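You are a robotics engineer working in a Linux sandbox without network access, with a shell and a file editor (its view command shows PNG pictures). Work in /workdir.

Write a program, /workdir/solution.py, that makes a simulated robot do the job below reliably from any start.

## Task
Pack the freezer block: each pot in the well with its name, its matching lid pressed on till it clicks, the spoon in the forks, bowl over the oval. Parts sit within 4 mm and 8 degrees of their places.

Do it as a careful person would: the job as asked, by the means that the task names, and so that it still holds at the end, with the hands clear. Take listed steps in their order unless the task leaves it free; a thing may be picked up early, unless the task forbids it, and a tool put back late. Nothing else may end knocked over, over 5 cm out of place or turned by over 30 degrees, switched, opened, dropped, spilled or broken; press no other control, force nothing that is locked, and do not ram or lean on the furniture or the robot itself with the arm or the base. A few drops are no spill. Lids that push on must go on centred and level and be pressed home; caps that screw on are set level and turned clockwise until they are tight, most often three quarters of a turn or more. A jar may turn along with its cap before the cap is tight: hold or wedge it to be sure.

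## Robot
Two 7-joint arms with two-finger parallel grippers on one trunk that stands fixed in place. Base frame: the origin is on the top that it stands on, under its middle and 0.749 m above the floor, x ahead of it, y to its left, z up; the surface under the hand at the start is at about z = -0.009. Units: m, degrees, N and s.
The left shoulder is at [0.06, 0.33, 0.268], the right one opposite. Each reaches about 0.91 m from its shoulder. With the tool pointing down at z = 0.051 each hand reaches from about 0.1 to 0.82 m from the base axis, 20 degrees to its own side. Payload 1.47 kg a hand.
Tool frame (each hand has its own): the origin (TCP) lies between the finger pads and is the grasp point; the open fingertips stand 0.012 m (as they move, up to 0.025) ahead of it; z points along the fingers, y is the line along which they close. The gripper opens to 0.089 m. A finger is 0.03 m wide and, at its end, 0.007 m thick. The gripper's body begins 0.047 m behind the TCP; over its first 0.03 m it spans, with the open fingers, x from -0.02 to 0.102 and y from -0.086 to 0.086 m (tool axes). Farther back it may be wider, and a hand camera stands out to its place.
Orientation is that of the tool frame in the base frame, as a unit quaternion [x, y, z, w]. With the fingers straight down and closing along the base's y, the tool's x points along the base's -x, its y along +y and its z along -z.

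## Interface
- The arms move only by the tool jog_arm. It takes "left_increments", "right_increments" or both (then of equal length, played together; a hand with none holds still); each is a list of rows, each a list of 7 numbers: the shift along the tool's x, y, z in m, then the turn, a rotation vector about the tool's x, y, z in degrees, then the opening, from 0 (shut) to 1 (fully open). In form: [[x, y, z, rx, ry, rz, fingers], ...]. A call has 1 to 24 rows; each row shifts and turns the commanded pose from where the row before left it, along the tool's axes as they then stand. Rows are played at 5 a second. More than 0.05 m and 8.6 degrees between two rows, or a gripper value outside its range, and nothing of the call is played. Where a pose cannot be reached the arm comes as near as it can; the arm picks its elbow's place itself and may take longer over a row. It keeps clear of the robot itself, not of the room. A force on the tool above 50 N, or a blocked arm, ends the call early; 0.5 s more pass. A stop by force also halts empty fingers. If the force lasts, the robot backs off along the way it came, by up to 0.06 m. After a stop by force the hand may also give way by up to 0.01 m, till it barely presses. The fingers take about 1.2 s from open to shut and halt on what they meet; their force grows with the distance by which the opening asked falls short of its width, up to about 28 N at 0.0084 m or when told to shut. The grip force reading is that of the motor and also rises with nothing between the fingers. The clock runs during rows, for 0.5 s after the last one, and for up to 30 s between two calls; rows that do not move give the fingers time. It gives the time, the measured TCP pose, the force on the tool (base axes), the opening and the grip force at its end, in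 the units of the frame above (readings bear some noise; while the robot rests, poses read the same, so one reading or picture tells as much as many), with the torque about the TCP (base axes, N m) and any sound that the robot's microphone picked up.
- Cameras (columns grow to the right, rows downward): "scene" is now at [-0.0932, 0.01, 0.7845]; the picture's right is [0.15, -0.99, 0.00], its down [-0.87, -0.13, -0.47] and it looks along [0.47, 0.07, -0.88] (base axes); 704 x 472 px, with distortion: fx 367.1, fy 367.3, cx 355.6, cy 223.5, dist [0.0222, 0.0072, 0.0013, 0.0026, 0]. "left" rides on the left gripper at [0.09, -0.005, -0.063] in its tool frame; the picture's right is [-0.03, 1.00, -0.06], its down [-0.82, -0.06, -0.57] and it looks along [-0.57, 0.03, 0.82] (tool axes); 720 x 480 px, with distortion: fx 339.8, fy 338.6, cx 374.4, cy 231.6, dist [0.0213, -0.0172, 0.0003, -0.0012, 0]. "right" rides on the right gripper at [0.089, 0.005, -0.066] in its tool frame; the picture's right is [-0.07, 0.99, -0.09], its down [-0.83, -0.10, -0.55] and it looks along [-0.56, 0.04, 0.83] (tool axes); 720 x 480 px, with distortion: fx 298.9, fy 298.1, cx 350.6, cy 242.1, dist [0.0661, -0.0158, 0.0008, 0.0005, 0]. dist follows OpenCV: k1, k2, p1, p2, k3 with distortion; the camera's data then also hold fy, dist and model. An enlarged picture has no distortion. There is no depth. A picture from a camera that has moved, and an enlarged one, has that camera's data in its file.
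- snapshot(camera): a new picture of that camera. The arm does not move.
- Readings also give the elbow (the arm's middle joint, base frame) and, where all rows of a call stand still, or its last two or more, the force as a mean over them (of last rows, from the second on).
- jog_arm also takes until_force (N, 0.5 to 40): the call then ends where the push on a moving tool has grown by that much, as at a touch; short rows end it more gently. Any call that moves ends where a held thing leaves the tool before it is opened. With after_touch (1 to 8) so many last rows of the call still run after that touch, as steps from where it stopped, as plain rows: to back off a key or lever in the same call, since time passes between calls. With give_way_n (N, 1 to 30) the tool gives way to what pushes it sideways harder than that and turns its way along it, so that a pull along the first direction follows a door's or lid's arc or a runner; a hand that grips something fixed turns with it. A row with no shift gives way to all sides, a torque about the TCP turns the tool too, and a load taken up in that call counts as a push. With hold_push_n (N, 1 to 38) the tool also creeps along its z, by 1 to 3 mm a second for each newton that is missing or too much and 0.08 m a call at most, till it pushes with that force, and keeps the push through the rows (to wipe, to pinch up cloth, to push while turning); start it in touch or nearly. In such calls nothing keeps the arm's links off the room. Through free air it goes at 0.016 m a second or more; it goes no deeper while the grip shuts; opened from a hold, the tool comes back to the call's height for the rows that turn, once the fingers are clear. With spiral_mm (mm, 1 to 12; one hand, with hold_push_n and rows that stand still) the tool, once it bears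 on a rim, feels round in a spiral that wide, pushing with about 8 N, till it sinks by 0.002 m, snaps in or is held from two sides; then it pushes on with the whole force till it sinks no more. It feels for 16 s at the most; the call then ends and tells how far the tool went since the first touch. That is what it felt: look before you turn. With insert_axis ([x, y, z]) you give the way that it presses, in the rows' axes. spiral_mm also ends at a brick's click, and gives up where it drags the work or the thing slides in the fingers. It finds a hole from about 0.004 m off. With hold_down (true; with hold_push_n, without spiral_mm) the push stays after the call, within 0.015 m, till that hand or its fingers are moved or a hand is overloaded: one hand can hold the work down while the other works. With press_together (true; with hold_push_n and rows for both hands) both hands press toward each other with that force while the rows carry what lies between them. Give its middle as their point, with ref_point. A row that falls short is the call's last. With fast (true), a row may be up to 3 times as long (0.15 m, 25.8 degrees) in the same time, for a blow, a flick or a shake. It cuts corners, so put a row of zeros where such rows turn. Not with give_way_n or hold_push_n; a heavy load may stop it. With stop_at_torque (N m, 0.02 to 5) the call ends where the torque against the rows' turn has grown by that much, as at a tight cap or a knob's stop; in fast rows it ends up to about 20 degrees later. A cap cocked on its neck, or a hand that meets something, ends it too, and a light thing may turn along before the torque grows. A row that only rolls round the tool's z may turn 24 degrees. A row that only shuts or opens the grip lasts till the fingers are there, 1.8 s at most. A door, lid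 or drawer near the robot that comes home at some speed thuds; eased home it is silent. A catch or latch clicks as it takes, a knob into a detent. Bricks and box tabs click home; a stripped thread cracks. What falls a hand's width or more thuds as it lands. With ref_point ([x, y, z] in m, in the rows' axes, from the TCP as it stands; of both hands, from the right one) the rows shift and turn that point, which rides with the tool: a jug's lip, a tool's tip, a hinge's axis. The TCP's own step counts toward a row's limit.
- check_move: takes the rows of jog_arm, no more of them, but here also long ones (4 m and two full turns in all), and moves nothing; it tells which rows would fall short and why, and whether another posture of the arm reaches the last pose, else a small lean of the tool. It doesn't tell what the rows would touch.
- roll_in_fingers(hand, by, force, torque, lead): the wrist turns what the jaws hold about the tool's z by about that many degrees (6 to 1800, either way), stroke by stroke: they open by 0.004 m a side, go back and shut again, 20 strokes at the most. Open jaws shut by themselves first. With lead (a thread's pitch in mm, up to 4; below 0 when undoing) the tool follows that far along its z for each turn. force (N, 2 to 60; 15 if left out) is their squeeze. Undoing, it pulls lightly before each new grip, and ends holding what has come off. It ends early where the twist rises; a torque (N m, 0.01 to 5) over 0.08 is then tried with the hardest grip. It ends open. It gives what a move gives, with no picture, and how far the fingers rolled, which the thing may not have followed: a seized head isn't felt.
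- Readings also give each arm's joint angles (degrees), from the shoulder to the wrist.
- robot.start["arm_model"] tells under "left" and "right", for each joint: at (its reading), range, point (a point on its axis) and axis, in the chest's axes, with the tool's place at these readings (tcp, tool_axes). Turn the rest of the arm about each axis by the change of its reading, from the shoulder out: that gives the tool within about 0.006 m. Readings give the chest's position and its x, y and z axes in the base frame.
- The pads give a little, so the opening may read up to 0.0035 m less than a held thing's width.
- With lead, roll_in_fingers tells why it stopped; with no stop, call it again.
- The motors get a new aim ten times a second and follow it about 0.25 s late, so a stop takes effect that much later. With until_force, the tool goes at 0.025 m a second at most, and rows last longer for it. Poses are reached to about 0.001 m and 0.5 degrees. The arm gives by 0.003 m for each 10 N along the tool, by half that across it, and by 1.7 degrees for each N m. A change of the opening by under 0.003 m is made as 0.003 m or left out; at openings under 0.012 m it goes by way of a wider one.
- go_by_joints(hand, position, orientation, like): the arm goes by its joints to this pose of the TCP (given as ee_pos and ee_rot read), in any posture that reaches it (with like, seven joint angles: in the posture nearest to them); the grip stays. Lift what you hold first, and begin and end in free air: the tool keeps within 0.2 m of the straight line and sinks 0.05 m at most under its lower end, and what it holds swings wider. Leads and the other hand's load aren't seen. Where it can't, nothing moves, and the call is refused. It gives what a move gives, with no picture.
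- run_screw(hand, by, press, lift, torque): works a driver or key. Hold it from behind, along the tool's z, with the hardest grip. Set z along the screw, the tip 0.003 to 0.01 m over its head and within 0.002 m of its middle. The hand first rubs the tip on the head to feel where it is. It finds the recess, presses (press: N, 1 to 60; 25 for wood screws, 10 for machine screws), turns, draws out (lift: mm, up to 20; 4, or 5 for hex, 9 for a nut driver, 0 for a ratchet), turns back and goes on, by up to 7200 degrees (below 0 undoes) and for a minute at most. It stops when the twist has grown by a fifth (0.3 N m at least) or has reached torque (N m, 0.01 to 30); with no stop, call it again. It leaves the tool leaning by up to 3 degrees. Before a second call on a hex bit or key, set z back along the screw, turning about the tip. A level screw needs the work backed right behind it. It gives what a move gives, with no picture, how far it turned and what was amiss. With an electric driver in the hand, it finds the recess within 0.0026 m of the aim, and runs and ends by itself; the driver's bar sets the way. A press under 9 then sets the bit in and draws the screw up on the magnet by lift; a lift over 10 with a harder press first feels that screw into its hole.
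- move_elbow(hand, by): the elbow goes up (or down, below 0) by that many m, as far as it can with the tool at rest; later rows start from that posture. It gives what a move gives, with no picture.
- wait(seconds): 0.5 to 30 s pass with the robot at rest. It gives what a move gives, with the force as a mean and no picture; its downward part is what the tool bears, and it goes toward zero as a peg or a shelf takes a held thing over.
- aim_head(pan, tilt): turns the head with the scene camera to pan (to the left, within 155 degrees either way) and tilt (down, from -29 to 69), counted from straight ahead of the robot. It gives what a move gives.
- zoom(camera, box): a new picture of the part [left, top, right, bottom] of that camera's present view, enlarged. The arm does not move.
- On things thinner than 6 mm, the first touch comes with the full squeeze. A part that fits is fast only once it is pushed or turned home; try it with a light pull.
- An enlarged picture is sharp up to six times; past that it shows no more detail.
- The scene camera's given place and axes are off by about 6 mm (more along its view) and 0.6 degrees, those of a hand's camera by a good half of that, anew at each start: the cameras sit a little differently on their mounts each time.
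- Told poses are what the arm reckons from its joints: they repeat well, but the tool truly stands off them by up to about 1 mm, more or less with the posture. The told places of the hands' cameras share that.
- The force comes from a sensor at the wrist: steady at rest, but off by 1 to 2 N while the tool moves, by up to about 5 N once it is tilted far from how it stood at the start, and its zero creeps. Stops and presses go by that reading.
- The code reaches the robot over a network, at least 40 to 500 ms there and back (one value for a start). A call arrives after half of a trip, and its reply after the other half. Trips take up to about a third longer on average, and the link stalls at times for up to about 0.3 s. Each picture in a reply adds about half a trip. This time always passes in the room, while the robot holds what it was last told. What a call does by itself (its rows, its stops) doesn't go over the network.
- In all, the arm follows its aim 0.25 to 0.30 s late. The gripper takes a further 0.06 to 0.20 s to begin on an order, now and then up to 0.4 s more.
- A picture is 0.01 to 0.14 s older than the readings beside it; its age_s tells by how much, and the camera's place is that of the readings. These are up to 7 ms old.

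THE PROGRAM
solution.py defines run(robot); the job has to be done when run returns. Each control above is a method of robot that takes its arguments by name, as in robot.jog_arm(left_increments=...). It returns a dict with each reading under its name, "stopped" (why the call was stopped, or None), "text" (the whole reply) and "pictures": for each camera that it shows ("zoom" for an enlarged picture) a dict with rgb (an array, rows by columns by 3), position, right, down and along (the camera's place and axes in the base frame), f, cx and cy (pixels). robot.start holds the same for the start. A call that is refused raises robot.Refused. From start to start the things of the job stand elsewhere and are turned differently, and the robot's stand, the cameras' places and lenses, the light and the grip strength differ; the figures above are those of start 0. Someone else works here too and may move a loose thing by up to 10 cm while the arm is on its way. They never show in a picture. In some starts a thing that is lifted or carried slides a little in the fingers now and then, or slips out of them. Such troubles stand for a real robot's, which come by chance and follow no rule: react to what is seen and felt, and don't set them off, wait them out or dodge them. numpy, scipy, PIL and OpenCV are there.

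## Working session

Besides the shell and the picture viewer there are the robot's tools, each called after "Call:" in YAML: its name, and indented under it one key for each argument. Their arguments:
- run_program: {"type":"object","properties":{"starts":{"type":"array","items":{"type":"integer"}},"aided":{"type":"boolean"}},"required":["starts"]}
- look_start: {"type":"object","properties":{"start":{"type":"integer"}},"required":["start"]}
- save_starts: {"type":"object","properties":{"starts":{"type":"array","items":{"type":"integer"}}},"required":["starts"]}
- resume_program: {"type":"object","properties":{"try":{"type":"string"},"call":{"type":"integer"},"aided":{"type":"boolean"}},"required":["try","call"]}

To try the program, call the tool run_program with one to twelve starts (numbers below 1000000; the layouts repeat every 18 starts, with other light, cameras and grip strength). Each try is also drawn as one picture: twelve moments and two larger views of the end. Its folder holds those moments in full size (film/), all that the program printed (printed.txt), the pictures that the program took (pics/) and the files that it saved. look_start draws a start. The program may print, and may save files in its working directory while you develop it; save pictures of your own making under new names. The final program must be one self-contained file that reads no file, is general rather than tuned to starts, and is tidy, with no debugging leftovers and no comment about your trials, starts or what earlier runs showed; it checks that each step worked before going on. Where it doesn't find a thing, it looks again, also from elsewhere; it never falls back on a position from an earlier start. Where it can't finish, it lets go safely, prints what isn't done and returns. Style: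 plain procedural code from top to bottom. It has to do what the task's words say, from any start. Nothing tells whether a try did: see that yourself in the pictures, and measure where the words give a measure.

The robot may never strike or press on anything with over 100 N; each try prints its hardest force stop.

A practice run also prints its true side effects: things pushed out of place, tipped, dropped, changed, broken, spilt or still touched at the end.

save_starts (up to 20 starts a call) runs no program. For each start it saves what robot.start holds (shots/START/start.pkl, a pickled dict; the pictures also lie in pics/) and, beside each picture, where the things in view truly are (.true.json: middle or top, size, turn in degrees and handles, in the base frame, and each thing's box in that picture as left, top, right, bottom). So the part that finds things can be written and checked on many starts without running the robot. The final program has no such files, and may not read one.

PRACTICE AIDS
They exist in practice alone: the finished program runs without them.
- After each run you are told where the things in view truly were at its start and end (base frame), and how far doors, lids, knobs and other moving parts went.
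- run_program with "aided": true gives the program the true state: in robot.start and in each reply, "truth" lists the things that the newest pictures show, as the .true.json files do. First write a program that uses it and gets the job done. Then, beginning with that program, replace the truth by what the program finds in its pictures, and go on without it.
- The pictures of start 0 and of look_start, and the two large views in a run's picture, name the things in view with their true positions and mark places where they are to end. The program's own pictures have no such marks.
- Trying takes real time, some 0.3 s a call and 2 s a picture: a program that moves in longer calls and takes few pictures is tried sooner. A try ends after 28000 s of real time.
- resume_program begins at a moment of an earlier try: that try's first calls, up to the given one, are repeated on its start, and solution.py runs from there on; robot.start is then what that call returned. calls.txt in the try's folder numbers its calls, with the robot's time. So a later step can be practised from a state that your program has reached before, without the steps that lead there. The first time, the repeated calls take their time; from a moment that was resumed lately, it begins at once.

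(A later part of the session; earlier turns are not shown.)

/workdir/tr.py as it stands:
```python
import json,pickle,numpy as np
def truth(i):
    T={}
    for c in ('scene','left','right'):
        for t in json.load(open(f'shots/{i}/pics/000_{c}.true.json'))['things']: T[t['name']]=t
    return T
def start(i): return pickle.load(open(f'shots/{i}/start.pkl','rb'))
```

View /workdir/v/a.png

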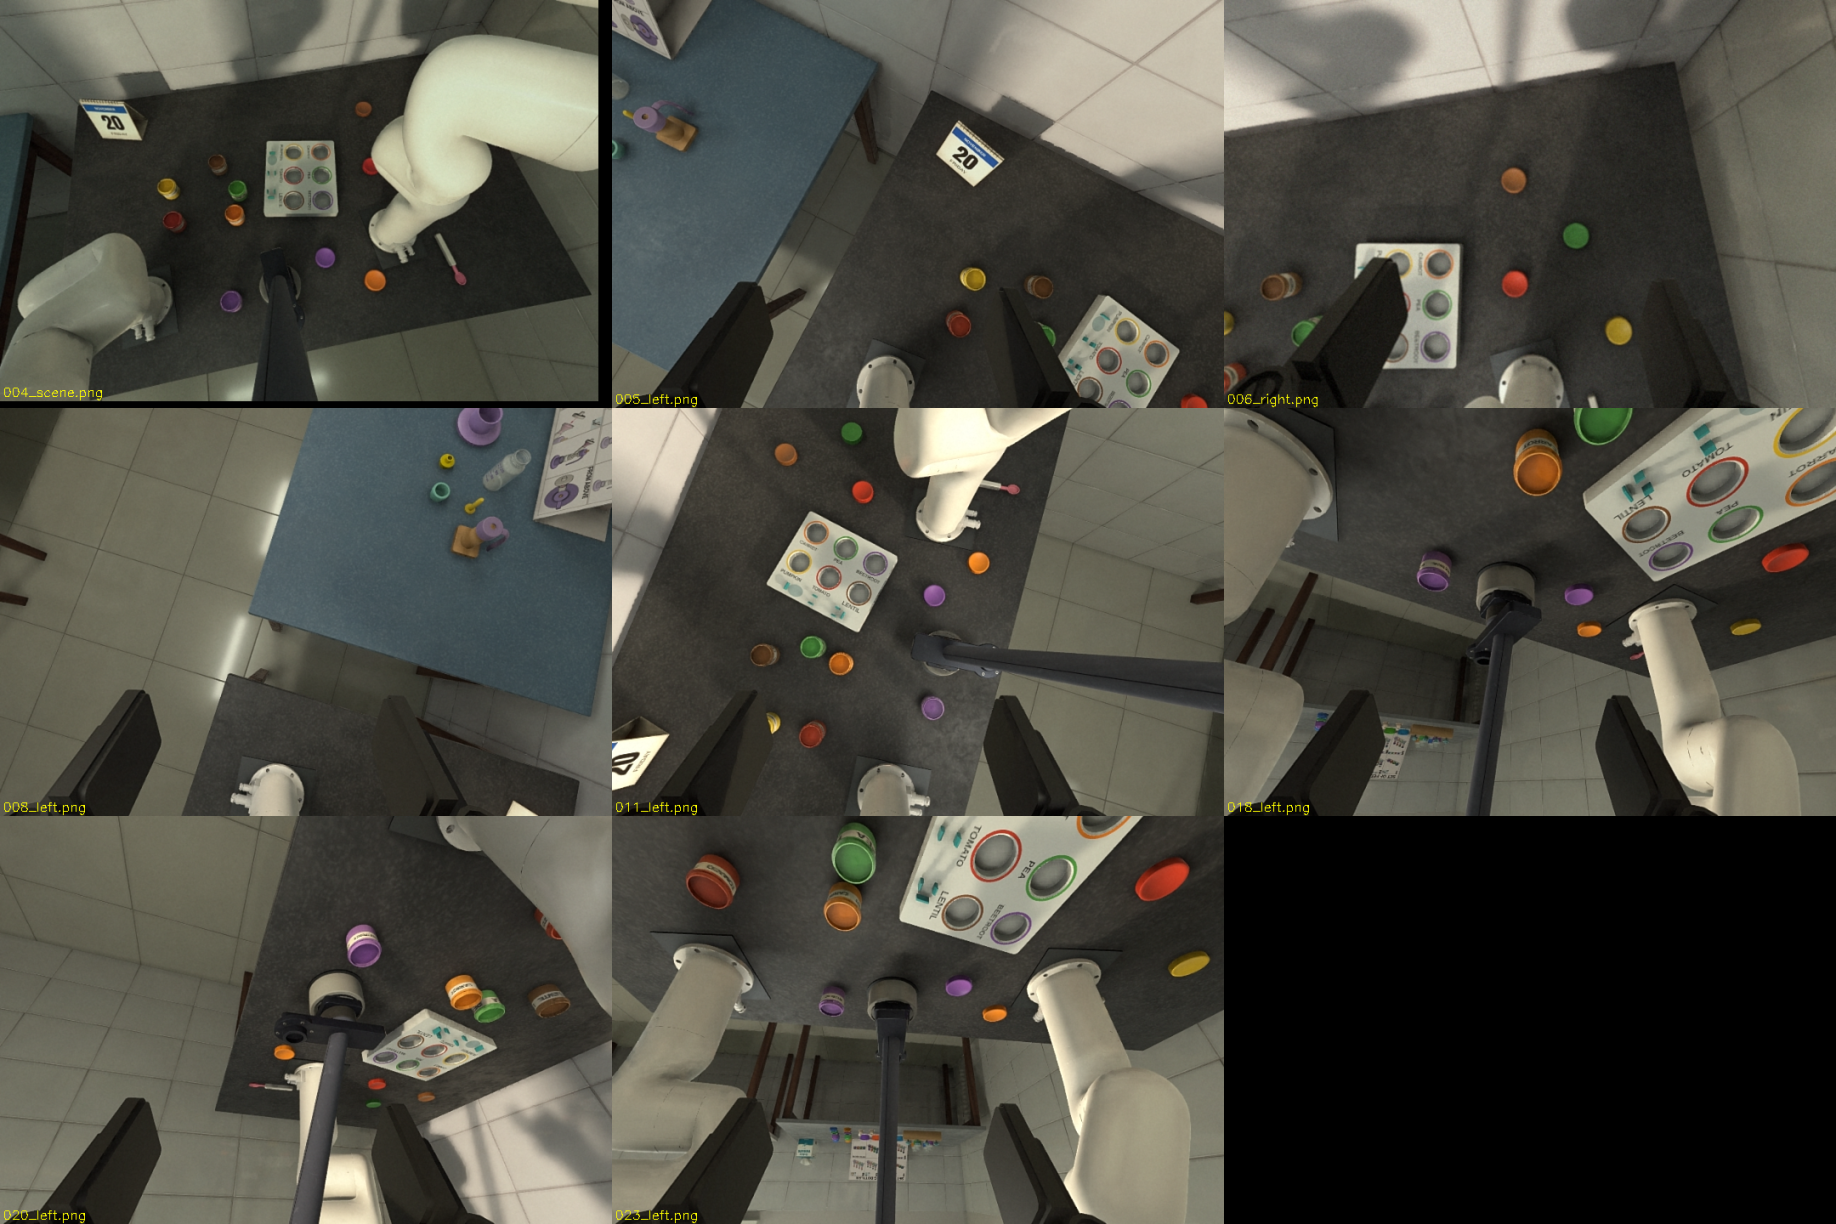

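```bash
cd /workdir && python3 - <<'E'
from tr import *
for i in range(18):
    s=start(i); print(i,s['left_joint angles'],s['right_joint angles'])
print(start(0)['text'][:1500])
E
head -5 runs/013_start13/calls.txt | cut -c1-400; head -12 runs/010_start13/printed.txt | cut -c1-250; head -12 runs/009_start13/printed.txt | cut -c1-250; ls runs
```

```text
0 [63.3, -46.0, -35.4, 127.2, -24.7, 92.7, -144.2] [46.8, -16.2, -9.0, 116.4, -2.6, 79.6, -141.4]
1 [60.4, -32.8, -23.4, 123.9, -12.4, 86.9, -138.9] [35.8, -6.9, -6.5, 114.9, -0.8, 72.0, -150.5]
2 [73.6, -23.7, -45.5, 128.4, -17.8, 69.6, -142.9] [53.4, -20.0, -15.8, 118.4, -5.4, 80.9, -140.6]
3 [69.1, -34.2, -44.3, 119.4, -23.1, 86.8, -148.6] [33.7, -5.9, -4.1, 115.4, -0.4, 70.4, -150.3]
4 [86.6, -44.6, -61.5, 124.7, -38.5, 82.4, -140.1] [26.7, -4.2, 3.2, 119.1, 0.2, 65.0, -150.3]
5 [27.5, 10.3, 13.5, 101.7, -2.5, 68.3, -138.2] [-58.7, -25.8, 22.4, 119.4, 9.6, 84.8, 141.4]
6 [41.7, -33.2, -22.2, 126.3, -11.9, 84.9, -156.0] [40.9, -14.0, -3.0, 119.9, -0.8, 74.1, -141.8]
7 [35.7, -7.2, 5.6, 109.1, 0.7, 78.1, -138.9] [-56.8, -28.6, 29.7, 121.9, 13.8, 83.7, 148.2]
8 [-60.2, -21.0, 30.9, 128.3, 10.8, 70.2, 145.0] [28.6, 10.1, 13.1, 94.8, -2.4, 75.3, -137.9]
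9 [34.0, 12.0, 8.9, 90.8, -1.9, 77.4, -136.9] [-60.1, -21.2, 29.6, 120.8, 10.6, 78.1, 145.6]
10 [44.0, -21.9, -9.1, 119.5, -3.4, 82.2, -144.0] [59.3, -24.5, -22.1, 126.1, -9.2, 77.0, -138.9]
11 [67.2, -42.1, -39.0, 128.6, -25.2, 86.9, -142.6] [47.3, -17.2, -9.8, 119.4, -2.8, 77.6, -141.5]
12 [34.4, -7.9, 6.4, 109.3, 0.9, 78.6, -139.4] [61.1, -42.7, -36.4, 132.1, -23.8, 84.9, -145.2]
13 [27.6, 9.9, 14.3, 90.4, -2.5, 79.9, -137.9] [-54.6, -27.3, 16.0, 128.7, 7.4, 77.6, 138.1]
14 [42.6, -8.0, -13.6, 116.8, -2.0, 71.0, -150.3] [65.3, -26.6, -38.4, 127.0, -16.7, 75.0, -145.5]
15 [67.7, -40.2, -38.6, 126.1, -23.7, 87.5, -142.7] [66.4, -13.2, -36.9, 120.9, -8.4, 70.0, -146.8]
16 [72.7, -24.0, -42.7, 122.7, -16.5, 76.0, -143.4] [65.2, -26.5, -39.6, 131.0, -17.5, 70.9, -145.4]
17 [49.7, -28.1, -15.7, 127.2, -7.5, 80.0, -143.0] [53.8, -18.5, -15.6, 118.2, -5.0, 79.7, -140.1]
time_s: 0.0
left_ee_pos: [0.3613, 0.2891, 0.3415]
left_ee_rot: [0.0, 1.0, 0.0, 0.0]
left_contact_force: [0.0, 0.0, 0.0]
left_torque: [0.0, 0.0, 0.0]
left_width: 0.0887
left_grip_force: 0.0
left_joint angles: [63.3, -46.0, -35.4, 127.2, -24.7, 92.7, -144.2]
left_elbow: [0.006, 0.5049, 0.502]
right_ee_pos: [0.3802, -0.0958, 0.3316]
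right_ee_rot: [0.001, 1.0, 0.0, 0.0]
right_contact_force: [0.0, 0.0, 0.0]
right_torque: [0.0, 0.0, 0.0]
right_width: 0.0887
right_grip_force: 0.1
right_joint angles: [46.8, -16.2, -9.0, 116.4, -2.6, 79.6, -141.4]
right_elbow: [0.044, -0.3589, 0.564]
chest position: [-0.0, -0.0, 0.2678]
chest axes: [[1.0, 0.0001, 0.0], [-0.0001, 1.0, 0.0], [0.0, 0.0, 1.0]]
head pan, tilt: [8.5, 61.7]
1 3.5 s go_by_joints
2 8.1 s go_by_joints
3 8.2 s snapshot
4 8.3 s snapshot
5 8.4 s snapshot
 [0.2943, 0.4155, 0.6303] [-16.1, -8.2, -2.9, 48.5, -0.5, 139.5, 0.7] [0.2, -0.1, 0.0] 0.0888 0.1 {'time_s': 3.5}
 [0.2948, -0.4157, 0.6299] [-24.7, -8.3, 3.3, 48.8, 0.8, 139.3, -0.8] [-0.3, 0.0, 0.2] 0.0888 0.0 {'time_s': 7.0}
own 0 0.1 0:J 10:body 15:body 20:ok 25:ok 30:ok 40:ok
own 0 0.12 0:J 10:J 15:ok 20:ok 25:ok 30:ok 40:ok
own 0 0.14 0:J 10:ok 15:ok 20:ok 25:ok 30:ok 40:ok
own 0 0.16 0:J 10:ok 15:ok 20:ok 25:ok 30:ok 40:ok
own 0 0.18 0:body 10:ok 15:ok 20:ok 25:ok 30:ok 40:ok
own 45 0.1 0:J 10:body 15:body 20:body 25:body 30:body 40:body
own 45 0.12 0:J 10:body 15:body 20:ok 25:ok 30:ok 40:ok
own 45 0.14 0:J 10:body 15:ok 20:ok 25:ok 30:ok 40:ok
own 45 0.16 0:J 10:ok 15:ok 20:ok 25:ok 30:ok 40:ok
own 45 0.18 0:body 10:ok 15:ok 20:ok 25:ok 30:ok 40:ok
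own 0.2 0 0 0 [  0 -56   0 175   0  61   0] [-0.15 -0.33  0.48] None | every row is in reach
own 0.17 0 0 0 [  0 -69   0 179   0  70   0] [-0.2  -0.33  0.42] None | right joint 2, 4 at its end (1 is at the shoulder); short by 0.032 m and 0.0 degrees; another posture of the arm reaches the last pose)
own 0.2 0 90 1 [ 25 -15 -20 149 172 -45 100] [ 0.04 -0.36  0.56] None | every row is in reach
own 0.15 0 90 1 REF it found no way there; nothing moved
own 0.15 0 90 -1 REF it found no way there; nothing moved
own 0.15 0 20 1 [ 11 -25  -8 158 175 -47 168] [-0.02 -0.35  0.56] None | every row is in reach
own 0.13 0 45 1 [ 17 -31 -10 162 172 -48 148] [-0.04 -0.37  0.55] None | every row is in reach
own 0.11 0 20 1 REF it found no way there; nothing moved
own 0.11 0 -20 -1 REF it found no way there; nothing moved
own 0.1 0 -20 -1 REF it found no way there; nothing moved
own 0.11 60 20 1 REF it found no way there; nothing moved
own 0.143 -70 -50 -1 REF it found no way there; nothing moved
002_start1
003_start0
004_start0
005_start0
006_start0
007_start18
008_start18
009_start13
010_start13
013_start13
```

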